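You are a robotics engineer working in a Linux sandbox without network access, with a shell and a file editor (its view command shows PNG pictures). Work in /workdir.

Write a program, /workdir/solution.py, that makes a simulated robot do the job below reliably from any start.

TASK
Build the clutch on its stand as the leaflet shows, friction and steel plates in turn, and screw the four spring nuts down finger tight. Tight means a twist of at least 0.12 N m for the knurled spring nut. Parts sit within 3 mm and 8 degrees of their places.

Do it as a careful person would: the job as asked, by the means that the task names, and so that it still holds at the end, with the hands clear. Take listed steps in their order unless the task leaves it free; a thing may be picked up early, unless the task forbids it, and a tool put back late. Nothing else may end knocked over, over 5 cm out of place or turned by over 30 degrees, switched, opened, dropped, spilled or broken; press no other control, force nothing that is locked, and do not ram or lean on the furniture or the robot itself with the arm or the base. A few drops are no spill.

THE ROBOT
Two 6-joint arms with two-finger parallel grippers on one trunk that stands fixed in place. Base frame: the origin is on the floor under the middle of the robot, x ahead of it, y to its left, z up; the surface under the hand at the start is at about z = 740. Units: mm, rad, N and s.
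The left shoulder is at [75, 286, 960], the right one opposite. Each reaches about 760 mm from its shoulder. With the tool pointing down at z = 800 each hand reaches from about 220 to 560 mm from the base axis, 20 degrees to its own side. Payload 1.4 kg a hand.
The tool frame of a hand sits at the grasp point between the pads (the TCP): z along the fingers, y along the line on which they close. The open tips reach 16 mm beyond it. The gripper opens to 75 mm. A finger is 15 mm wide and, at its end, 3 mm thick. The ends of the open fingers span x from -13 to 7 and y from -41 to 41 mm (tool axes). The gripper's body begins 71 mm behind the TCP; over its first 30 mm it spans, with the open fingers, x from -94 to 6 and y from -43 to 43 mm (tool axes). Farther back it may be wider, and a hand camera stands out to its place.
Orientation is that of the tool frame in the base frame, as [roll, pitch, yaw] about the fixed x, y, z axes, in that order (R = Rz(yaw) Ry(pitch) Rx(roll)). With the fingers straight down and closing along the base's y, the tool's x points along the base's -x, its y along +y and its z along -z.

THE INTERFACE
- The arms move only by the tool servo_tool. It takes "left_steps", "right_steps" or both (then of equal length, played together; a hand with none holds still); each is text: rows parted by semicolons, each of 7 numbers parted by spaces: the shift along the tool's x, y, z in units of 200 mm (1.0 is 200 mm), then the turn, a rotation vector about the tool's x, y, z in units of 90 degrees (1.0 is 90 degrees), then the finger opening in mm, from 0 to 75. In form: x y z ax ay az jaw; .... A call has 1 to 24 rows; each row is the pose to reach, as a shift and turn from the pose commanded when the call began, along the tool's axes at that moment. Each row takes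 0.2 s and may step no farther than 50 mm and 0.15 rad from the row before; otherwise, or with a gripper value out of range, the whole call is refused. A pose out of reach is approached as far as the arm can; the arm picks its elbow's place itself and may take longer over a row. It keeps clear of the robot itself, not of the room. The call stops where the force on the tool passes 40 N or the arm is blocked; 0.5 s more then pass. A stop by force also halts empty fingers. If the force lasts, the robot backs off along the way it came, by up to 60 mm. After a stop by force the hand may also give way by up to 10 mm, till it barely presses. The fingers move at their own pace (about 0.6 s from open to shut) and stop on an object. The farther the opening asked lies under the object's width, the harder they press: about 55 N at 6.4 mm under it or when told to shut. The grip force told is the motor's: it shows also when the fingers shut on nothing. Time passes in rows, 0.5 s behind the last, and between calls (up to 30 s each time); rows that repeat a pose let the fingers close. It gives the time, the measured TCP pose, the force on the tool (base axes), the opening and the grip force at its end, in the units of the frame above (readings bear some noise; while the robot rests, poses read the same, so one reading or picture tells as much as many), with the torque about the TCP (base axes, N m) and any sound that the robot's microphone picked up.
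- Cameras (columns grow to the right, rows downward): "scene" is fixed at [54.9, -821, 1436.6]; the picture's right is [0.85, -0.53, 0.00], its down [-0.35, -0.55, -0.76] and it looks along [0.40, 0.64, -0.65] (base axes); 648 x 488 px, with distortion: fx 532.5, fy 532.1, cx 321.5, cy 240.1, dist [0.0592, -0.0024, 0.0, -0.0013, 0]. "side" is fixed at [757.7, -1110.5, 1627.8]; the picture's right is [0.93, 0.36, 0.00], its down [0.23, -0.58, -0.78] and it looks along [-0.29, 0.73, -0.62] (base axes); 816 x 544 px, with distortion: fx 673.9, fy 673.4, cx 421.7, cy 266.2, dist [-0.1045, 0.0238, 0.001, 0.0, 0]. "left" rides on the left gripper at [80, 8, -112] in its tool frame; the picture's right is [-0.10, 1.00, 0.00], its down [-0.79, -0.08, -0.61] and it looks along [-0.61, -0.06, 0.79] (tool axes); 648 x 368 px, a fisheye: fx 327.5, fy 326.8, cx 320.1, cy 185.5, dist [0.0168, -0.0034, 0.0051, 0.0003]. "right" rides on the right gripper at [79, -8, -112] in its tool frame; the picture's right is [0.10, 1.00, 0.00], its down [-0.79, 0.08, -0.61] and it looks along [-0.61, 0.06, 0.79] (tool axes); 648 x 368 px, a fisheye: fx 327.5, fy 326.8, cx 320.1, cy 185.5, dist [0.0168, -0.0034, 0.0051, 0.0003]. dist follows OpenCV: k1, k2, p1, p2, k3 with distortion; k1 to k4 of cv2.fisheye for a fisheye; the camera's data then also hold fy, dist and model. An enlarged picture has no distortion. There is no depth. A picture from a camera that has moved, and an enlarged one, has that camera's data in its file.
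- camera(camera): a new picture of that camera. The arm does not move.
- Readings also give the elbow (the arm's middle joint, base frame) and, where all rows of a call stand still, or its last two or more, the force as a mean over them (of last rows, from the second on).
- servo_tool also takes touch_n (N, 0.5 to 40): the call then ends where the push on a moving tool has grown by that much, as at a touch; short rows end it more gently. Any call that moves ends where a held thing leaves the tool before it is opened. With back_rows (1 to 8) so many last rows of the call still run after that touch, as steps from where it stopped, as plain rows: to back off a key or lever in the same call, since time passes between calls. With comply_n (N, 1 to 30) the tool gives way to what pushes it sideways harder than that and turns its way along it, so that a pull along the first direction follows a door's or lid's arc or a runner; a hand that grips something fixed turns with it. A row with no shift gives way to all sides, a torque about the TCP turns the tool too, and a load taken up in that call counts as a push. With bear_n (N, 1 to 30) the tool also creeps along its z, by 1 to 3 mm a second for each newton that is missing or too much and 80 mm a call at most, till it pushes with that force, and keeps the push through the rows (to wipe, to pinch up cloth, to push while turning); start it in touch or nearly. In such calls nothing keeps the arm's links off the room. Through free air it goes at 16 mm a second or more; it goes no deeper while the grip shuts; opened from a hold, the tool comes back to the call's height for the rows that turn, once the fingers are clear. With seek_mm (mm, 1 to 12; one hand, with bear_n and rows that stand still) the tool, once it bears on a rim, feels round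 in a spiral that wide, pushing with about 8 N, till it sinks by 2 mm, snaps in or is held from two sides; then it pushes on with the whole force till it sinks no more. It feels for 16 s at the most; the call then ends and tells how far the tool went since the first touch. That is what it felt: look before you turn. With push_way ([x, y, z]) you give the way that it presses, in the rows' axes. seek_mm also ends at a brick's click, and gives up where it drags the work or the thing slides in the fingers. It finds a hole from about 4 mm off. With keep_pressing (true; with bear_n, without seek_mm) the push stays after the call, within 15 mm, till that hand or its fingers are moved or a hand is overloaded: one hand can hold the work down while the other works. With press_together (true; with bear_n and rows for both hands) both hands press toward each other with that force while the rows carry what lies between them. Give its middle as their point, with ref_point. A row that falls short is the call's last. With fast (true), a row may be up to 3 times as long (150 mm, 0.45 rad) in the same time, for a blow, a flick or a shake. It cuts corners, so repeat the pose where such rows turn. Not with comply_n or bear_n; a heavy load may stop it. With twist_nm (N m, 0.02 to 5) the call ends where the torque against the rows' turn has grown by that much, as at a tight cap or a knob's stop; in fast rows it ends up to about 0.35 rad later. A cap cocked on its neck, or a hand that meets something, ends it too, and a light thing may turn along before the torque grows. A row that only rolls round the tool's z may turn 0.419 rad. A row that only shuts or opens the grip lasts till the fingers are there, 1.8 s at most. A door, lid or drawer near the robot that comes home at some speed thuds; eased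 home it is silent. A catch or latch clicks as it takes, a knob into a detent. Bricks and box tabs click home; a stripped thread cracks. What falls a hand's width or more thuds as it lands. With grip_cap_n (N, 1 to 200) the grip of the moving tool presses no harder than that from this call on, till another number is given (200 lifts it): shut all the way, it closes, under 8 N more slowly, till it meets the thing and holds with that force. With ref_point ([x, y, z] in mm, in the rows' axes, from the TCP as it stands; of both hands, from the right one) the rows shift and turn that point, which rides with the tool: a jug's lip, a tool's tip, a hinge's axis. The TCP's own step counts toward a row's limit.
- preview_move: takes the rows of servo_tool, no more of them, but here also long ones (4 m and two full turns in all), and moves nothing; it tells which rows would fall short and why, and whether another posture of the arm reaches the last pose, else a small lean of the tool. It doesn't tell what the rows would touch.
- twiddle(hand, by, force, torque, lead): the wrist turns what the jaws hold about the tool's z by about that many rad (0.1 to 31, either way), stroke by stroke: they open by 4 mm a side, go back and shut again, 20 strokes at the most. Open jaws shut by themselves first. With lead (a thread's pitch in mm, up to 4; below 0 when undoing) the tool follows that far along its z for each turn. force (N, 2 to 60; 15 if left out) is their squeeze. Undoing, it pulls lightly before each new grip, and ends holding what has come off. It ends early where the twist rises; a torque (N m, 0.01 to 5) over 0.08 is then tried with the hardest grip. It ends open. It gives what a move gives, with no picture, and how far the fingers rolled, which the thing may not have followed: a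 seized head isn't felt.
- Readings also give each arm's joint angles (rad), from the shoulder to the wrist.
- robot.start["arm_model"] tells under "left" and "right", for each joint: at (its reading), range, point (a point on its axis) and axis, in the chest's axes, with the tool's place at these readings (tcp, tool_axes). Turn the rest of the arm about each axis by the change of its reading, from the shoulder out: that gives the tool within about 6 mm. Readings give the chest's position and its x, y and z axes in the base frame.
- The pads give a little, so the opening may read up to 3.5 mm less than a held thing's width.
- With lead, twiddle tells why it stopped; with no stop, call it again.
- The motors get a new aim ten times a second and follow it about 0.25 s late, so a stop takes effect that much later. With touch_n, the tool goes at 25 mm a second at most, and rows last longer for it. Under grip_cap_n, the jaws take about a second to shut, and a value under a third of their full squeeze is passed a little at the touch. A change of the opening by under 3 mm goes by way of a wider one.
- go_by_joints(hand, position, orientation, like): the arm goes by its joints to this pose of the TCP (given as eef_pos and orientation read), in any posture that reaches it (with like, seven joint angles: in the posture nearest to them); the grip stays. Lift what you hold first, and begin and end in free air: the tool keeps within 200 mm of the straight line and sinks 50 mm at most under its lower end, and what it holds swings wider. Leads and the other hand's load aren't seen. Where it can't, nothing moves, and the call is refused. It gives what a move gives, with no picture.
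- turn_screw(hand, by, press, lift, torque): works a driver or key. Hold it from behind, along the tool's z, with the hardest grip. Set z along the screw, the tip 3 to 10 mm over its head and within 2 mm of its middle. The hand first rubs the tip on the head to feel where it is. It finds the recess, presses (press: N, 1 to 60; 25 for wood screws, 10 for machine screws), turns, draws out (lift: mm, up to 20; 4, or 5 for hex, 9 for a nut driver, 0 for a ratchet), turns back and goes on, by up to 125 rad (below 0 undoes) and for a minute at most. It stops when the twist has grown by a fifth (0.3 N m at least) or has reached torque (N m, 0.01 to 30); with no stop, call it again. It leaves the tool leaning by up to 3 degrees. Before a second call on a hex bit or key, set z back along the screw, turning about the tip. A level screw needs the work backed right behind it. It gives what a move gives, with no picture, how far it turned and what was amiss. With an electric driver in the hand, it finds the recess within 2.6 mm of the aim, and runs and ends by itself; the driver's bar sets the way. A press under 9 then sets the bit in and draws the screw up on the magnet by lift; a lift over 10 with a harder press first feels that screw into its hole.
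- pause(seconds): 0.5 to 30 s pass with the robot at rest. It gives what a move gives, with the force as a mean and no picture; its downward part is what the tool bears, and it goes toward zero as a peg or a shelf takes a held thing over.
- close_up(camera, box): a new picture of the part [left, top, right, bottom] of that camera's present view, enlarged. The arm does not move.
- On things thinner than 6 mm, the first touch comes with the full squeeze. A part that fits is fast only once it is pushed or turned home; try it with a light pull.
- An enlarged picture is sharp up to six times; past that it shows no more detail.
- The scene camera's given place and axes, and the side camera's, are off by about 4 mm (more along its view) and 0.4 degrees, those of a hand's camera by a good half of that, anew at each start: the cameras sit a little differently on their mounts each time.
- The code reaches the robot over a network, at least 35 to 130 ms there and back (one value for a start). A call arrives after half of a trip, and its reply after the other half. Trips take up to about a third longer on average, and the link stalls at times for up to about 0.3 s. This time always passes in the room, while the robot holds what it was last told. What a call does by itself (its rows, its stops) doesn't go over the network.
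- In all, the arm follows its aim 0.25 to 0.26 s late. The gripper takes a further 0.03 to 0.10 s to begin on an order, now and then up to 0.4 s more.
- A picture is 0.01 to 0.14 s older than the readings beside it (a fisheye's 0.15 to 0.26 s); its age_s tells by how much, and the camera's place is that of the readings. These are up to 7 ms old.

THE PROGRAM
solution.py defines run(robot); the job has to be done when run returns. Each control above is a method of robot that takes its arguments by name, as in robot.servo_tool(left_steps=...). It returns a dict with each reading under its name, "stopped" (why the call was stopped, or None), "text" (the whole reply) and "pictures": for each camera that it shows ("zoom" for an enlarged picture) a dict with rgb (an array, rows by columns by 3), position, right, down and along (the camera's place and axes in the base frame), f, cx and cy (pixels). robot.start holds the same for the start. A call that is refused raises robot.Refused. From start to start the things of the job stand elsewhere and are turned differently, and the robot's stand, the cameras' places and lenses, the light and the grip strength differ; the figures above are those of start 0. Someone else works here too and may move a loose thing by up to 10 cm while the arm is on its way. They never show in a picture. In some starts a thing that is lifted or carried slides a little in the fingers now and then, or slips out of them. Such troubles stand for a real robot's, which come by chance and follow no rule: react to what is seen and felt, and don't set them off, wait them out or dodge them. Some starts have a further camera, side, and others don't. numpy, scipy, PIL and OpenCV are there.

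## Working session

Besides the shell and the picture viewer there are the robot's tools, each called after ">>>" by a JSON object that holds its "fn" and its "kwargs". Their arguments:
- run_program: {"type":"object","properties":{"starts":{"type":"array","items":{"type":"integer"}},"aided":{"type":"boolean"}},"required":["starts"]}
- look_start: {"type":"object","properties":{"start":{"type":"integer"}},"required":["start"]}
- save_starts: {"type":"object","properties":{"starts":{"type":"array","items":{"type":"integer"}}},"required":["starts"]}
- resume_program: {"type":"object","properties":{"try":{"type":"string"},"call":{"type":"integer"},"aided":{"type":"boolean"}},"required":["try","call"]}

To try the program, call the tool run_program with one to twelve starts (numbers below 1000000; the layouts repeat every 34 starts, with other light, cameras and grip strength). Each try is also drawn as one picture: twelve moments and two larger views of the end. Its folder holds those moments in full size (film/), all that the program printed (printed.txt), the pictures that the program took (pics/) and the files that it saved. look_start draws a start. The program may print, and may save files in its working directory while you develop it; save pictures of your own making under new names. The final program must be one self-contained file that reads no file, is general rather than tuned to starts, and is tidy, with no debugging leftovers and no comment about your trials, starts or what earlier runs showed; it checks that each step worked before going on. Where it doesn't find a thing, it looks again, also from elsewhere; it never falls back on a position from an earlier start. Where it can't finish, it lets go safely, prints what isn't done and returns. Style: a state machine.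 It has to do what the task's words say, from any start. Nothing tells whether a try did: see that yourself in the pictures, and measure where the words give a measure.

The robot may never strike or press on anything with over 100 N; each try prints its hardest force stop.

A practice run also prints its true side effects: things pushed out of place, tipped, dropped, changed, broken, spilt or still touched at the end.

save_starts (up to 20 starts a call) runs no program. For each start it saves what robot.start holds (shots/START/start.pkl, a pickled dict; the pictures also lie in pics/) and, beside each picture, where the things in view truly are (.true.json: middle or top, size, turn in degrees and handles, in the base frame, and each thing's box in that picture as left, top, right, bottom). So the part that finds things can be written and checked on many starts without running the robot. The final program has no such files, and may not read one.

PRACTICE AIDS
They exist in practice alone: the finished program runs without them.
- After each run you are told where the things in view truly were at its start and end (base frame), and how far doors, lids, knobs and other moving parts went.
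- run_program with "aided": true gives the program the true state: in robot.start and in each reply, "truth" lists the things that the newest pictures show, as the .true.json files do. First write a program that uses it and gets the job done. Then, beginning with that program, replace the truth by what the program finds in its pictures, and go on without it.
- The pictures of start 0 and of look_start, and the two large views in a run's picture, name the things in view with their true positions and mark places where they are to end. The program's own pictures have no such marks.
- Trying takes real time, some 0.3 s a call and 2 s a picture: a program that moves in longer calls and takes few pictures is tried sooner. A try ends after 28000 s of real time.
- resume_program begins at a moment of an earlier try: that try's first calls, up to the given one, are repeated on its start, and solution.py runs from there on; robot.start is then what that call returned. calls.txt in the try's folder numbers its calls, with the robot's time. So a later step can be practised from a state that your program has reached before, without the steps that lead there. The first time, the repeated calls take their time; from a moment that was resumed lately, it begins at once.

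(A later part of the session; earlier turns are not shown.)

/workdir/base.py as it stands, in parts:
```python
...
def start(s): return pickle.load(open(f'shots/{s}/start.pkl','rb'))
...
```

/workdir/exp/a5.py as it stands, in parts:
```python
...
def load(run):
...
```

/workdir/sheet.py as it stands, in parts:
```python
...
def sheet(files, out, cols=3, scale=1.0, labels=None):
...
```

```bash
cd /workdir && ls && ls exp runs && cat exp/core0.py
```

```text
base.py
exp
mock.py
pics
runs
sheet.py
shots
solution.py
start0
tr.py
v
exp:
005_start0.pkl
005_start19.pkl
a1.py
a2.py
a3.py
a4.py
a5.py
a6.py
a7.py
a8.py
a9.py
core0.py
vis0.py

runs:
003_start0
004_start0
005_start0
005_start19
006_start0
007_start1
007_start19
007_start2
008_start1
008_start19
008_start2
import numpy as np, cv2, pickle, time
from scipy.spatial.transform import Rotation as Rot
np.set_printoptions(precision=2,suppress=True,linewidth=180)
J6=[0,1,3,4,5,6]
def pose(R,p):
    T=np.eye(4); T[:3,:3]=R; T[:3,3]=p; return T
def rotv(v): return cv2.Rodrigues(np.asarray(v,float))[0]
def vrot(R): return Rot.from_matrix(R).as_rotvec()
def down(p,yaw=0,tilt=0,lean=0):
    return pose(rotv([0,0,np.radians(yaw)])@rotv([0,-np.radians(tilt),0])@rotv([np.radians(lean),0,0])@np.diag([-1.,1,-1]),p)
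class Chain:
    def __init__(s,m):
        s.q0=np.array(m['at'])[J6]; s.lim=np.array(m['range'])[J6]
        s.pt=np.array(m['point'])[J6]+[0,0,960]; s.ax=np.array(m['axis'])[J6]; s.ax/=np.linalg.norm(s.ax,axis=1,keepdims=True)
        s.T0=pose(Rot.from_matrix(np.array(m['tool_axes']).T).as_matrix(),np.array(m['tcp'])+[0,0,960])
    def frames(s,q):
        R=np.eye(3); t=np.zeros(3); P=[];A=[]
        for i in range(6):
            P.append(R@s.pt[i]+t); A.append(R@s.ax[i])
            r=rotv(s.ax[i]*(q[i]-s.q0[i])); t=t+R@(s.pt[i]-r@s.pt[i]); R=R@r
        return pose(R,t)@s.T0,np.array(P),np.array(A)
    def fk(s,q): return s.frames(q)[0]
    def ik(s,T,q):
        q=np.array(q,float)
        for _ in range(60):
            F,P,A=s.frames(q)
            e=np.r_[T[:3,3]-F[:3,3],200*vrot(T[:3,:3]@F[:3,:3].T)]
            if np.abs(e).max()<0.01: return q
            J=np.r_[np.cross(A,F[:3,3]-P).T,200*A.T]
            d=np.linalg.solve(J.T@J+4*np.eye(6),J.T@e); d*=min(1,0.4/np.abs(d).max())
            q=np.clip(q+d,s.lim[:,0],s.lim[:,1])
        return None
LOG=[]
class Arm:
    def __init__(s,robot,side):
        s.robot=robot; s.side=side; s.ch=Chain(robot.start['arm_model'][side]); s.take(robot.start); s.cmd=s.T.copy(); s.jaw=75
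    def take(s,r):
        s.r=r; h=s.side
        s.T=pose(Rot.from_euler('xyz',r[h+'_orientation']).as_matrix(),r[h+'_eef_pos']); s.q=np.array(r[h+'_joint angles'])[J6]
        s.F=np.array(r[h+'_ft_force']); s.M=np.array(r[h+'_ft_torque']); s.open=r[h+'_opening']
    def rows(s,Ts,jaws=None,**kw):
        inv=np.linalg.inv(s.cmd); out=[]
        for k,T in enumerate(Ts):
            D=inv@T
            out.append(' '.join('%.6f'%x for x in np.r_[D[:3,3]/200,vrot(D[:3,:3])/(np.pi/2),s.jaw if jaws is None else jaws[k]]))
        r=s.robot.servo_tool(**{s.side+'_steps':'; '.join(out)},**kw)
        s.take(r); s.cmd=Ts[-1].copy()
        if jaws is not None: s.jaw=jaws[-1]
        LOG.append(dict(side=s.side,cmd=s.cmd.copy(),T=s.T.copy(),q=s.q.copy(),F=s.F,M=s.M,t=r['t'],stopped=r['stopped'],kind='move'))
        if r['stopped']: print('stopped',r['stopped'])
        return r
    def go(s,T,step=40,**kw):
        A=s.cmd.copy(); w=vrot(A[:3,:3].T@T[:3,:3]); d=T[:3,3]-A[:3,3]
        n=int(max(1,np.ceil(np.linalg.norm(d)/step),np.ceil(np.linalg.norm(w)/0.14)))
        Ts=[pose(A[:3,:3]@rotv(w*k/n),A[:3,3]+d*k/n) for k in range(1,n+1)]
        for i in range(0,n,24): r=s.rows(Ts[i:i+24],**kw)
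        return r
    def err(s): return np.r_[s.T[:3,3]-s.cmd[:3,3],np.degrees(vrot(s.T[:3,:3]@s.cmd[:3,:3].T))]
def project(p,X):
    R=np.array([p['right'],p['down'],p['along']],float); c=(np.atleast_2d(X)-p['position'])@R.T
    K=np.array([[p['f'],0,p['cx']],[0,p.get('fy',p['f']),p['cy']],[0,0,1.]])
    if p.get('model')=='fisheye': return cv2.fisheye.projectPoints(c.reshape(-1,1,3),np.zeros(3),np.zeros(3),K,np.array(p['dist'],float))[0].reshape(-1,2)
    return cv2.projectPoints(c,np.zeros(3),np.zeros(3),K,np.array(p.get('dist',[0]*5),float))[0].reshape(-1,2)
def jgo(a,T):
    q0=a.ch.ik(a.cmd,a.q); q1=a.ch.ik(T,q0)
    if q1 is None: q1=a.ch.ik(T,[0,0.7,1.2,1.2,1.57,0])
    n=1
    while True:
        Ts=[a.ch.fk(q0+(q1-q0)*k/n) for k in range(n+1)]
        if all(np.linalg.norm(Ts[k+1][:3,3]-Ts[k][:3,3])<45 and np.linalg.norm(vrot(Ts[k][:3,:3].T@Ts[k+1][:3,:3]))<0.14 for k in range(n)): break
        n+=1
    Ts=Ts[1:]+[Ts[-1]]*2
    for i in range(0,len(Ts),24): r=a.rows(Ts[i:i+24])
    return r
def campose(p): return pose(Rot.from_matrix(np.array([p['right'],p['down'],p['along']]).T).as_matrix(),p['position'])
def withpose(p,T):
    q={k:v for k,v in p.items() if k!='rgb'}; q.update(position=T[:3,3],right=T[:3,0],down=T[:3,1],along=T[:3,2]); return q
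```

```bash
cd /workdir && cat exp/vis0.py && cat mock.py && cat sheet.py base.py tr.py
```

```text
import sys; sys.path.insert(0,'/workdir/exp')
from core0 import *
def unit(v): return v/np.linalg.norm(v,axis=-1,keepdims=True)
def apply(T,X): return X@T[:3,:3].T+T[:3,3]
inv=np.linalg.inv
def twist(x): return pose(rotv(x[3:]),x[:3])
def untwist(T): return np.r_[T[:3,3],vrot(T[:3,:3])]
class View:
    def __init__(s,p,T=None):
        s.p=p; s.T=campose(p) if T is None else T; s.f=p['f']; s.c=np.array([p['cx'],p['cy']])
        s.im=cv2.GaussianBlur(p['rgb'].astype(np.float32),(0,0),0.9)
    def px(s,Xc): return s.f*Xc[:,:2]/Xc[:,2:]+s.c
    def project(s,X): return s.px(apply(inv(s.T),np.atleast_2d(X)))
    def ray(s,uv): return unit(np.c_[(np.atleast_2d(uv)-s.c)/s.f,np.ones(len(np.atleast_2d(uv)))])@s.T[:3,:3].T
    def onplane(s,uv,z):
        d=s.ray(uv); o=s.T[:3,3]; return o+d*((z-o[2])/d[:,2:3])
def red(im): return (im[...,0]-im[...,1])/(im.sum(-1)+30)
def search(F,uv,n,R):
    k=np.arange(-R-2,R+3,dtype=np.float32)
    M=(uv[:,None,:]+k[None,:,None]*n[:,None,:]).astype(np.float32)
    S=cv2.remap(F,M[...,0],M[...,1],cv2.INTER_LINEAR,borderMode=cv2.BORDER_REPLICATE)
    g=(S[:,:-2]-S[:,2:])
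    g=np.linalg.norm(g,axis=2) if g.ndim==3 else g
    k=k[1:-1]; sc=g*np.exp(-0.5*(k/(R*0.9))**2)
    i=sc[:,1:-1].argmax(1)+1; r=np.arange(len(i)); a,b,c=g[r,i-1],g[r,i],g[r,i+1]
    ok=(b>=a)&(b>=c)&(uv>3).all(1)&(uv[:,0]<F.shape[1]-4)&(uv[:,1]<F.shape[0]-4)
    return k[i]+np.clip(0.5*(a-c)/np.minimum(a-2*b+c,-1e-9),-1,1),b*ok
def stand_edges(cam,H=12,rho=1.0,W=60):
    P=[];Tg=[]
    for k in range(4):
        o=rotv([0,0,k*np.pi/2]); n=o[:,0]; t=o[:,1]
        z=-H+rho if cam@n>W else -rho
        s=np.linspace(-W+4,W-4,40)
        p=n*(W-rho)+s[:,None]*t+[0,0,z]
        m=unit(np.cross(t,cam-p)); m*=np.sign(m@(n if cam@n>W or cam@n>-W else n))[:,None]
        P.append(p+rho*m); Tg.append(np.tile(t,(40,1)))
    return np.vstack(P),np.vstack(Tg)
def fit_stand(v,M,ranges=(40,25,12,6,3,3),**kw):
    """M: stand in camera frame"""
    F=red(v.im)
    for R in ranges:
        P,Tg=stand_edges(inv(M)[:3,3],**kw)
        uv=v.px(apply(M,P)); t=unit(v.px(apply(M,P+Tg*0.1))-uv); n=np.c_[t[:,1],-t[:,0]]
        n*=np.sign(((uv-v.px(M[None,:3,3]))*n).sum(1))[:,None]
        d,g=search(F,uv,n,R); tgt=uv+d[:,None]*n; w0=(g>0.02)*1.0
        for it in range(8):
            X=apply(M,P); r=((v.px(X)-tgt)*n).sum(1)
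            J=np.array([((v.px(apply(M@twist(e*h),P))-v.px(X))*n).sum(1)/h for e,h in zip(np.eye(6),[1e-2]*3+[1e-4]*3)]).T
            sg=max(0.4,R/3/(1+it*0.4)); w=w0/(1+(r/sg)**2)**2
            Hs=J.T@(J*w[:,None]); M=M@twist(-np.linalg.solve(Hs+np.diag([1e-3]*3+[10]*3),J.T@(w*r)))
    good=(np.abs(r)<1)&(w0>0)
    return M,Hs,good.mean(),np.sqrt(np.mean(r[good]**2)),(P,tgt,n,good)
def stand_init(v,S):
    F=red(v.im); m=cv2.morphologyEx((F>0.17).astype(np.uint8),cv2.MORPH_OPEN,np.ones((5,5)))
    m&=(v.im[...,1]<1.45*v.im[...,2]+8)
    nl,lab,st,ce=cv2.connectedComponentsWithStats(m); k=1+st[1:,4].argmax()
    ys,xs=np.nonzero(lab==k); h=cv2.convexHull(np.c_[xs,ys]); mo=cv2.moments(h); c=np.array([mo['m10'],mo['m01']])/mo['m00']
    M=inv(v.T)@S
    for _ in range(3):
        box=np.array([[x,y,z] for x in(-60,60) for y in(-60,60) for z in (0,-12)],float)
        mo=cv2.moments(cv2.convexHull(v.px(apply(M,box)).astype(np.float32))); c0=np.array([mo['m10'],mo['m01']])/mo['m00']
        a=unit(np.r_[(c0-v.c)/v.f,1]); b=unit(np.r_[(c-v.c)/v.f,1])
        M=pose(rotv(np.cross(a,b)),[0,0,0])@M
    return M
def rectify(v,o,ex,ey,xr,yr,s=6,grid=10,gain=1.0):
    xs=np.arange(xr[0],xr[1],1/s); ys=np.arange(yr[1],yr[0],-1/s)
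    X=np.asarray(o,float)+xs[None,:,None]*np.asarray(ex,float)+ys[:,None,None]*np.asarray(ey,float)
    uv=v.project(X.reshape(-1,3)).reshape(len(ys),len(xs),2).astype(np.float32)
    im=np.clip(cv2.remap(v.p['rgb'],uv[...,0],uv[...,1],cv2.INTER_CUBIC)*float(gain),0,255).astype(np.uint8)
    if grid:
        g=im.copy()
        for x in range(int(np.ceil(xr[0]/grid))*grid,int(xr[1])+1,grid):
            u=int(round((x-xr[0])*s)); cv2.line(g,(u,0),(u,9999),(0,255,255),1); cv2.putText(im,str(x),(u+2,im.shape[0]-4),0,0.4,(255,255,0))
        for y in range(int(np.ceil(yr[0]/grid))*grid,int(yr[1])+1,grid):
            u=int(round((yr[1]-y)*s)); cv2.line(g,(0,u),(9999,u),(0,255,255),1); cv2.putText(im,str(y),(2,u-2),0,0.4,(255,255,0))
        im=np.where((g!=im).any(2,keepdims=True)&(g==(0,255,255)).all(2,keepdims=True),(0.65*im+0.35*g),im).astype(np.uint8)
    return im
import sys,runpy,os,tempfile
sys.path.insert(0,'/workdir/exp'); sys.path.insert(0,'/workdir')
from core0 import *
from base import start
from tr import truth
class Refused(Exception): pass
class Mock:
    Refused=Refused
    def __init__(s,n):
        s.start=start(n); s.start['truth']=truth(n); s.t=0; s.n=0; s.pics=0
        s.ch={h:Chain(s.start['arm_model'][h]) for h in('left','right')}
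        s.q={h:s.ch[h].q0.copy() for h in s.ch}; s.T={h:s.ch[h].T0.copy() for h in s.ch}; s.jaw={h:75 for h in s.ch}
    def reply(s):
        s.n+=1; r=dict(stopped=None,text='',t=s.t,pictures={},truth=s.start['truth'])
        for h in s.ch:
            r.update({h+'_eef_pos':list(s.T[h][:3,3]),h+'_orientation':list(Rot.from_matrix(s.T[h][:3,:3]).as_euler('xyz')),h+'_joint angles':list(np.insert(s.q[h],2,0)),h+'_ft_force':[0,0,0],h+'_ft_torque':[0,0,0],h+'_opening':s.jaw[h],h+'_gripper_force':0})
        return r
    def servo_tool(s,**kw):
        for h in s.ch:
            if h+'_steps' not in kw: continue
            rows=np.array([[float(x) for x in r.split()] for r in kw[h+'_steps'].split(';')]); assert len(rows)<=24
            T0=s.T[h]; P=T0
            for r in rows:
                T=T0@pose(rotv(r[3:6]*np.pi/2),r[:3]*200); D=np.linalg.inv(P)@T; P=T
                k=3 if kw.get('fast') else 1
                assert np.linalg.norm(D[:3,3])<=50*k and np.linalg.norm(vrot(D[:3,:3]))<=0.15*k and 0<=r[6]<=75,'row too long'
                q=s.ch[h].ik(T,s.q[h])
                if q is None: print('MOCK: unreachable',h,T[:3,3])
                else: s.q[h]=q
                s.t+=0.2
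            s.T[h]=T; s.jaw[h]=r[6]
        s.t+=0.5; return s.reply()
    def pause(s,seconds): s.t+=seconds; return s.reply()
    def twiddle(s,**kw): return s.reply()
    def camera(s,camera):
        p=dict(s.start['pictures'][camera]); s.pics+=1
        if camera in s.ch:
            C=s.T[camera]@np.linalg.inv(s.ch[camera].T0)@campose(p); p.update(position=C[:3,3],right=C[:3,0],down=C[:3,1],along=C[:3,2])
        return dict(pictures={camera:p},text='',truth=s.start['truth'])
    def close_up(s,camera,box):
        r=s.camera(camera); r['pictures']={'zoom':r['pictures'][camera]}; return r
if __name__=='__main__':
    for n in sys.argv[1:]:
        os.chdir('/workdir'); m=Mock(int(n)); os.chdir(tempfile.mkdtemp())
        runpy.run_path('/workdir/solution.py')['run'](m); print('mock ok',m.t,m.n,m.pics)
import sys, numpy as np
from PIL import Image, ImageDraw
def sheet(files, out, cols=3, scale=1.0, labels=None):
    ims=[Image.open(f).convert('RGB') if isinstance(f,str) else Image.fromarray(f) for f in files]
    ims=[i.resize((int(i.width*scale),int(i.height*scale)),Image.LANCZOS) for i in ims]
    w=max(i.width for i in ims); h=max(i.height for i in ims)
    rows=(len(ims)+cols-1)//cols
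    S=Image.new('RGB',(w*cols,h*rows))
    d=ImageDraw.Draw(S)
    for k,i in enumerate(ims):
        S.paste(i,((k%cols)*w,(k//cols)*h))
        l=labels[k] if labels else (files[k][-28:] if isinstance(files[k],str) else str(k))
        d.text(((k%cols)*w+3,(k//cols)*h+3),str(l),fill=(255,255,0))
    S.save(out)
if __name__=='__main__':
    sheet(sys.argv[4:],sys.argv[1],int(sys.argv[2]),float(sys.argv[3]))
import pickle, json, numpy as np, cv2
from scipy.spatial.transform import Rotation as Rot
np.set_printoptions(precision=2,suppress=True,linewidth=180)
def start(s): return pickle.load(open(f'shots/{s}/start.pkl','rb'))
def loadpic(f):
    p=json.load(open(f[:-4]+'.json')); p['rgb']=cv2.imread(f)[:,:,::-1].copy(); return p
def camR(p): return np.array([p['right'],p['down'],p['along']],float).T
def ray(p,uv):
    uv=np.asarray(uv,float).reshape(-1,1,2)
    K=np.array([[p['f'],0,p['cx']],[0,p.get('fy',p['f']),p['cy']],[0,0,1.]])
    if p.get('model')=='fisheye': n=cv2.fisheye.undistortPoints(uv,K,np.array(p['dist'],float))
    else: n=cv2.undistortPoints(uv,K,np.array(p.get('dist',[0,0,0,0,0]),float))
    d=np.c_[n.reshape(-1,2),np.ones(len(n))]@camR(p).T
    return d/np.linalg.norm(d,axis=1,keepdims=True)
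def onplane(p,uv,z):
    d=ray(p,uv); o=np.array(p['position'],float)
    return o+d*((z-o[2])/d[:,2:3])
import json,glob,sys
def truth(s):
    T={}
    for f in sorted(glob.glob(f'shots/{s}/pics/*.true.json')):
        for t in json.load(open(f))['things']:
            T[(t['name'],tuple(t['centre']))]=t
    return list(T.values())
if __name__=='__main__':
    for s in range(34):
        T=truth(s)
        print('---',s)
        print('; '.join(f"{t['name'].replace('clutch ','')[:6]} {int(t['centre'][0])},{int(t['centre'][1])},{int(t['centre'][2])} y{int(t['yaw'])}"+(f" TILT{t['tilt']}" if t['tilt'] else '') for t in sorted(T,key=lambda t:t['name'])))
```

View /workdir/start0/pics/000_side.png

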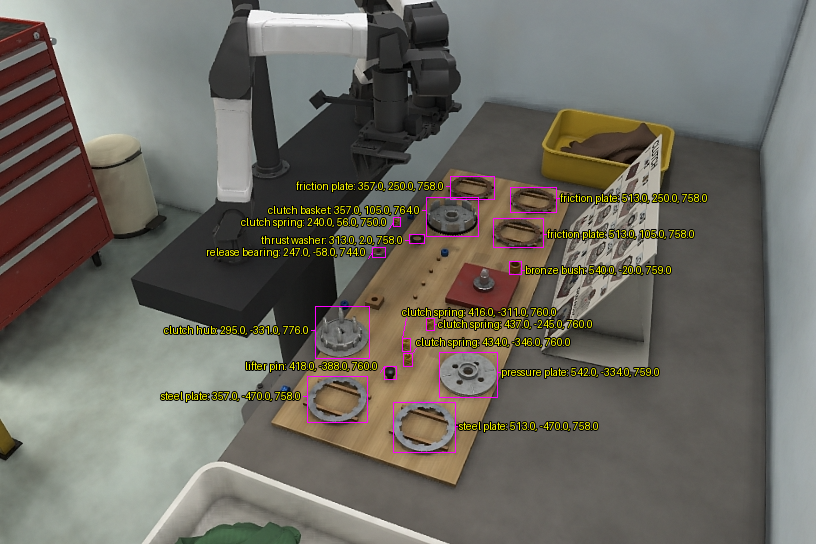

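```bash
cd /workdir && ls v | head -80; python3 tr.py | head -12; python3 -c "
import pickle
d=pickle.load(open('runs/008_start1/cal.pkl','rb')); print(type(d), len(d)); print(list(d.keys()) if isinstance(d,dict) else d[0].keys())
d=pickle.load(open('runs/005_start0/cal.pkl','rb')); print(type(d), len(d)); print(list(d.keys()) if isinstance(d,dict) else d[0].keys())
"; cat shots/0/pics/000_side.true.json | head -60
```

```text
a.png
b.png
--- 0
bronze 540,-20,759 y-179; basket 357,105,764 y-90; hub 295,-331,776 y158; spring 240,56,750 y-15; spring 434,-346,760 y-107; spring 416,-311,760 y-122; spring 437,-245,760 y157; fricti 513,105,758 y-90; fricti 513,250,758 y-90; fricti 357,250,758 y-90; lifter 418,-388,760 y16; pressu 542,-334,759 y31; releas 247,-58,744 y67; steel  513,-470,758 y-90; steel  357,-470,758 y-90; thrust 313,2,758 y-90
--- 1
bronze 554,44,759 y83; basket 457,155,764 y-90; hub 457,-275,776 y-90; spring 355,-68,750 y-109; spring 378,-239,760 y59; spring 338,-133,750 y119; spring 501,-89,760 y-80; fricti 613,155,758 y-90; fricti 613,300,758 y-90; fricti 457,300,758 y-90; lifter 512,-125,760 y57; pressu 636,-263,759 y-108; releas 645,-156,754 y-35; steel  613,-420,758 y-90; steel  457,-420,758 y-90; thrust 413,52,758 y-90
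--- 2
bronze 363,-153,759 y131; basket 357,155,764 y-90; hub 326,-247,776 y-178; spring 413,-52,760 y-32; spring 367,-92,760 y92; spring 296,-110,760 y22; spring 604,-366,750 y-169; fricti 513,155,758 y-90; fricti 513,300,758 y-90; fricti 357,300,758 y-90; lifter 646,-78,748 y93 TILT76; pressu 532,-271,759 y-164; releas 252,-160,744 y169; steel  513,-420,758 y-90; steel  357,-420,758 y-90; thrust 313,52,758 y-90
--- 3
bronze 396,-143,759 y9; basket 357,55,764 y-90; hub 341,-394,776 y-80; spring 254,-1,750 y63; spring 253,31,750 y-68; spring 253,71,750 y13; spring 577,-334,760 y8; fricti 513,55,758 y-90; fricti 513,200,758 y-90; fricti 357,200,758 y-90; lifter 382,-277,760 y70; pressu 490,-288,759 y175; releas 271,-508,752 y163 TILT43; steel  513,-520,758 y-90; steel  357,-520,758 y-90; thrust 313,-48,758 y-90
--- 4
bronze 264,-219,754 y95 TILT34; basket 357,105,764 y-90; hub 291,-327,776 y145; spring 260,151,750 y95; spring 390,-124,760 y8; spring 245,24,750 y-149; spring 289,-155,760 y-64; fricti 513,105,758 y-90; fricti 513,250,758 y-90; fricti 357,250,758 y-90; lifter 555,-213,760 y16; pressu 494,-297,759 y87; releas 471,-18,754 y-131; steel  513,-470,758 y-90; steel  357,-470,758 y-90; thrust 313,2,758 y-90
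--- 5
bronze 387,-57,759 y54; basket 307,55,764 y-90; hub 307,-375,776 y-90; spring 210,57,750 y-101; spring 206,-336,747 y91 TILT90; spring 531,-75,760 y51; spring 489,-252,760 y117; fricti 463,55,758 y-90; fricti 463,200,758 y-90; fricti 307,200,758 y-90; lifter 404,-287,760 y-121; pressu 466,-395,759 y171; releas 222,-427,752 y118 TILT45; steel  463,-520,758 y-90; steel  307,-520,758 y-90; thrust 263,-48,758 y-90
<class 'dict'> 4
['D', 'model', 'S', 'log']
<class 'dict'> 5
['D', 'scene', 'model', 'S', 'log']
{"time_s": 0.0, "things": [{"name": "bronze bush", "centre": [540.0, -20.0, 759.0], "size": [24.0, 24.0, 18.0], "yaw": -179.0, "tilt": 0, "foot_top_z": [750.0, 768.0], "box": [509, 261, 521, 274]}, {"name": "clutch basket", "centre": [357.0, 105.0, 764.0], "size": [117.0, 117.0, 29.0], "yaw": -90.0, "tilt": 0, "foot_top_z": [750.0, 779.0], "box": [426, 197, 478, 236]}, {"name": "thrust washer", "centre": [313.0, 2.0, 758.0], "size": [32.0, 32.0, 2.0], "yaw": -90.0, "tilt": 0, "foot_top_z": [757.0, 759.0], "box": [409, 234, 424, 243]}, {"name": "clutch hub", "centre": [295.0, -331.0, 776.0], "size": [100.0, 100.0, 53.0], "yaw": 158.0, "tilt": 0, "foot_top_z": [750.0, 803.0], "box": [315, 306, 369, 358]}, {"name": "friction plate", "centre": [513.0, 105.0, 758.0], "size": [110.0, 110.0, 3.0], "yaw": -90.0, "tilt": 0, "foot_top_z": [757.0, 760.0], "box": [493, 218, 543, 247]}, {"name": "steel plate", "centre": [513.0, -470.0, 758.0], "size": [99.0, 99.0, 2.0], "yaw": -90.0, "tilt": 0, "foot_top_z": [757.0, 759.0], "box": [393, 402, 455, 452]}, {"name": "friction plate", "centre": [513.0, 250.0, 758.0], "size": [110.0, 110.0, 3.0], "yaw": -90.0, "tilt": 0, "foot_top_z": [757.0, 760.0], "box": [510, 187, 556, 212]}, {"name": "steel plate", "centre": [357.0, -470.0, 758.0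], "size": [99.0, 99.0, 2.0], "yaw": -90.0, "tilt": 0, "foot_top_z": [757.0, 759.0], "box": [307, 376, 367, 422]}, {"name": "friction plate", "centre": [357.0, 250.0, 758.0], "size": [110.0, 110.0, 3.0], "yaw": -90.0, "tilt": 0, "foot_top_z": [757.0, 760.0], "box": [450, 176, 494, 199]}, {"name": "pressure plate", "centre": [542.0, -334.0, 759.0], "size": [99.0, 99.0, 17.0], "yaw": 31.0, "tilt": 0, "foot_top_z": [750.0, 767.0], "box": [439, 352, 497, 397]}, {"name": "release bearing", "centre": [247.0, -58.0, 744.0], "size": [28.0, 28.0, 8.0], "yaw": 67.0, "tilt": 0, "foot_top_z": [740.0, 748.0], "box": [372, 247, 385, 257]}, {"name": "clutch spring", "centre": [240.0, 56.0, 750.0], "size": [15.0, 15.0, 20.0], "yaw": -15.0, "tilt": 0, "foot_top_z": [740.0, 760.0], "box": [393, 217, 400, 226]}, {"name": "clutch spring", "centre": [434.0, -346.0, 760.0], "size": [15.0, 15.0, 20.0], "yaw": -107.0, "tilt": 0, "foot_top_z": [750.0, 770.0], "box": [403, 353, 412, 366]}, {"name": "clutch spring", "centre": [416.0, -311.0, 760.0], "size": [15.0, 15.0, 20.0], "yaw": -122.0, "tilt": 0, "foot_top_z": [750.0, 770.0], "box": [402, 338, 410, 351]}, {"name": "clutch spring", "centre": [437.0, -245.0, 760.0], "size": [15.0, 15.0, 20.0], "yaw": 157.0, "tilt": 0, "foot_top_z": [750.0, 770.0], "box": [426, 318, 434, 330]}, {"name": "lifter pin", "centre": [418.0, -388.0, 760.0], "size": [18.0, 18.0, 20.0], "yaw": 16.0, "tilt": 0, "foot_top_z": [750.0, 770.0], "box": [384, 366, 396, 379]}]}
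```

View /workdir/start0/pics/000_right.png

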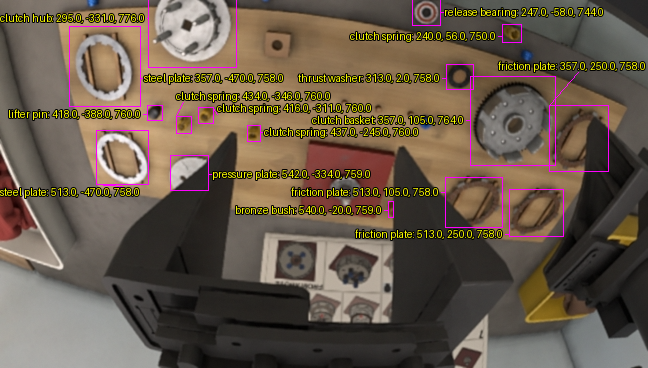

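```bash
cd /workdir && head -5 solution.py; wc -l solution.py; tail -45 solution.py; python3 -c "
from base import *
s=start(0); m=s['arm_model']['right']
for k,v in m.items(): print(k, np.array(v) if not isinstance(v,str) else v)
print([k for k in s])
"; head -5 runs/008_start1/calls.txt | cut -c1-300
```

```text
import numpy as np, cv2, pickle, time
from scipy.spatial.transform import Rotation as Rot
np.set_printoptions(precision=2,suppress=True,linewidth=180)
J6=[0,1,3,4,5,6]
def pose(R,p):
123 solution.py
    R=Arm(robot,'right'); L=Arm(robot,'left'); a=R
    TR=robot.start['truth']
    w=[t for t in TR if t['name']=='thrust washer'][0]['centre']
    S=np.array([w[0]+187,w[1]-112,762.])
    rng=np.random.default_rng(1); D=[]
    jgo(L,down([120,560,1000],yaw=70)); jgo(R,down([120,-560,1000],yaw=-70))
    things=[(t['name'],np.array(t['centre']),t['size'][0],t) for t in TR]+[('stand',S+[0,0,15],130,None)]
    for cam in ['scene','side']:
        sc=robot.camera(camera=cam)['pictures'][cam]
        im=sc['rgb'].astype(float); m=((im[...,2]>1.5*im[...,0]+10)).astype(np.uint8)
        nl,lab,st,ce=cv2.connectedComponentsWithStats(m); W=im.shape[1]/12+1; H=im.shape[0]/12+1
        seen={}
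        us=[(n,project(sc,c)[0],t) for n,c,s,t in things if seen.setdefault(n,id(t))==id(t) or t['tilt']]+[('nut',ce[k],None) for k in range(1,nl) if st[k,4]>12][:3]
        for n,u,t in us:
            x=np.clip(u[0],W,im.shape[1]-W); y=np.clip(u[1],H,im.shape[0]-H)
            z=robot.close_up(camera=cam,box=[int(x-W),int(y-H),int(x+W),int(y+H)])['pictures']['zoom']
            D.append(dict(cam=cam,name=n,t=t,zoom=z))
    sc=robot.start['pictures']['scene']
    if sc['position'][2]<1300:
        for yaw in (-90,-45,0,45):
          for jaw in (75,16):
            a.jaw=jaw; jgo(a,down([380,-330,880],yaw=yaw)); u=project(sc,a.T[:3,3]+[0,0,55])[0]
            z=robot.close_up(camera='scene',box=[int(max(0,u[0]-120)),int(max(0,u[1]-90)),int(u[0]+120),int(u[1]+90)])['pictures']['zoom']
            D.append(dict(cam='scene',name='hand',T=a.T,jaw=a.open,zoom=z))
        for jaw in (75,50,32,16,0):
            a.jaw=jaw; jgo(a,down([380,-330,900]))
            D.append(dict(cam='right',name='fingers',T=a.T,jaw=a.open,zoom=robot.close_up(camera='right',box=[215,60,425,250])['pictures']['zoom']))
        a.jaw=75
    pickle.dump(dict(D=D,model=robot.start['arm_model'],S=S,log=LOG),open('cal.pkl','wb'))
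    B=down(S+[-40,0,100],yaw=23,tilt=30)
    jgo(a,B); q0=a.ch.ik(B,a.q)
    dz=np.radians([0.3,0.9,-0.6,0.3,0.3,0.3]); out={}
    pats=dict(none=[0,0],
      a=[2*(-1)**k for k in range(6)]+[1.5,-1,0.5,0],
      b=[2.5*(1-k/14)*(-1)**k for k in range(12)]+[0],
      c=[2*(1-k/20)*(1,1,-1,-1)[k%4] for k in range(16)]+[0],
      d=[1.5*(-1)**k for k in range(10)]+[0.7,0],
      e=[2.5*(-1)**k for k in range(4)]+[1.5,-1,0])
    for name,pat in pats.items():
        E=[]
        for i in range(6):
            q=q0+np.radians(rng.choice([-2,2],6)); a.go(a.ch.fk(q))
            q=q0+np.radians(rng.uniform(-.3,.3,6))
            a.rows([a.ch.fk(q)]+[a.ch.fk(q+dz*k) for k in pat]); E.append(np.r_[np.degrees(a.q-q),a.err()[:3]])
        print(name,np.mean(E,0)[6:],np.std(E,0))
at [0.45 0.13 0.   1.51 1.49 1.57 0.45]
range [[-2.58  3.02]
 [-1.54  2.06]
 [ 0.    0.  ]
 [ 0.03  3.05]
 [-1.54  1.54]
 [ 0.03  3.11]
 [-2.06  2.06]]
point [[  60.  -300.   -40.9]
 [  78.  -291.2    0. ]
 [  78.  -291.2    0. ]
 [ 109.6 -275.8  261.6]
 [ 333.2 -166.6  303. ]
 [ 369.1 -149.1  229.3]
 [ 333.7 -166.1  193.7]]
axis [[ 0.    0.    1.  ]
 [-0.44  0.9   0.  ]
 [ 0.    0.    0.  ]
 [-0.44  0.9   0.  ]
 [-0.44  0.9   0.  ]
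 [-0.9  -0.44 -0.01]
 [ 0.    0.01 -1.  ]]
slides [False False False False False False False]
tcp [ 290.1 -165.1   62.6]
tool_axes [[-1.   -0.   -0.  ]
 [-0.    1.    0.01]
 [ 0.    0.01 -1.  ]]
['stopped', 'text', 't', 'left_eef_pos', 'left_orientation', 'left_ft_force', 'left_ft_torque', 'left_opening', 'left_gripper_force', 'left_joint angles', 'left_elbow', 'right_eef_pos', 'right_orientation', 'right_ft_force', 'right_ft_torque', 'right_opening', 'right_gripper_force', 'right_joint angles', 'right_elbow', 'chest position', 'chest axes', 'pictures', 'arm_model']
1 3.4 s servo_tool
2 6.3 s servo_tool
3 6.4 s camera
4 6.6 s close_up
5 6.7 s close_up
```

```bash
cd /workdir && python3 -c "
import pickle,numpy as np
d=pickle.load(open('runs/008_start1/cal.pkl','rb'))
for i,x in enumerate(d['D']): print(i,{k:(v if isinstance(v,(str,int,float)) else type(v).__name__) for k,v in x.items()} if isinstance(x,dict) else [type(y).__name__ if not isinstance(y,str) else y for y in x])
" | cut -c1-160 | awk 'NR<4 || NR>30'; python3 -c "
import pickle
d=pickle.load(open('/workdir/runs/005_start0/cal.pkl','rb'))
print({k:type(v).__name__ for k,v in d['D'][0].items()}, d['S'])"; cat exp/a3.py | head -70
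```

```text
0 {'cam': 'scene', 'name': 'bronze bush', 't': 'dict', 'zoom': 'dict'}
1 {'cam': 'scene', 'name': 'clutch basket', 't': 'dict', 'zoom': 'dict'}
2 {'cam': 'scene', 'name': 'thrust washer', 't': 'dict', 'zoom': 'dict'}
30 {'cam': 'scene', 'name': 'hand', 'T': 'ndarray', 'jaw': 74.6, 'zoom': 'dict'}
31 {'cam': 'scene', 'name': 'hand', 'T': 'ndarray', 'jaw': 15.8, 'zoom': 'dict'}
32 {'cam': 'scene', 'name': 'hand', 'T': 'ndarray', 'jaw': 75.0, 'zoom': 'dict'}
33 {'cam': 'scene', 'name': 'hand', 'T': 'ndarray', 'jaw': 15.4, 'zoom': 'dict'}
34 {'cam': 'scene', 'name': 'hand', 'T': 'ndarray', 'jaw': 74.9, 'zoom': 'dict'}
35 {'cam': 'scene', 'name': 'hand', 'T': 'ndarray', 'jaw': 15.4, 'zoom': 'dict'}
36 {'cam': 'right', 'name': 'fingers', 'T': 'ndarray', 'jaw': 75.1, 'zoom': 'dict'}
37 {'cam': 'right', 'name': 'fingers', 'T': 'ndarray', 'jaw': 50.0, 'zoom': 'dict'}
38 {'cam': 'right', 'name': 'fingers', 'T': 'ndarray', 'jaw': 31.8, 'zoom': 'dict'}
39 {'cam': 'right', 'name': 'fingers', 'T': 'ndarray', 'jaw': 16.0, 'zoom': 'dict'}
40 {'cam': 'right', 'name': 'fingers', 'T': 'ndarray', 'jaw': 0.0, 'zoom': 'dict'}
{'side': 'str', 'q': 'ndarray', 'T': 'ndarray', 'cmd': 'ndarray', 'F': 'ndarray', 'M': 'ndarray', 'full': 'dict', 'zoom': 'dict', 'box': 'list'} [ 500. -110.  762.]
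from vis0 import *
import glob
sys.path.insert(0,'/workdir'); from base import loadpic,start
S=pose(np.eye(3),[500,-110,762]); ch=Chain(start(0)['arm_model']['right'])
TC=twist(np.array([79.38,-7.23,-111.47,0,0,0])); p0=start(0)['pictures']['right']; TC[:3,:3]=(inv(ch.T0)@campose(p0))[:3,:3]
O=[]; q=[0.3,0.7,1.2,1.2,1.57,0]
for f in sorted(glob.glob('runs/006_start0/pics/*zoom.png')):
    v=View(loadpic(f)); M,H,g,rms,E=fit_stand(v,stand_init(v,S))
    Tt=S@inv(M)@inv(TC); Tr=v.T@inv(TC); qt=ch.ik(Tt,q); qr=ch.ik(Tr,q)
    O.append(np.r_[np.degrees(qr),np.degrees(qt-qr),Tt[:3,3]-Tr[:3,3],g])
O=np.array(O); O[:,:15]-=np.median(O[:,:15],0)
for i,o in enumerate(O): print(i,o[:6].round(1),o[6:12],o[12:].round(1))
```

```bash
cd /workdir && python3 -c "
import pickle,numpy as np
from sheet import sheet
d=pickle.load(open('runs/008_start1/cal.pkl','rb'))['D']
sheet([x['zoom']['rgb'] for x in d[36:41:2]],'v/a.png',3,0.8)
L=[x for x in d[:30] if x['cam']=='scene']
sheet([x['zoom']['rgb'] for x in L[:12]],'v/b.png',4,0.62,[x['name'] for x in L[:12]])
"
```

```text
(no output)
```

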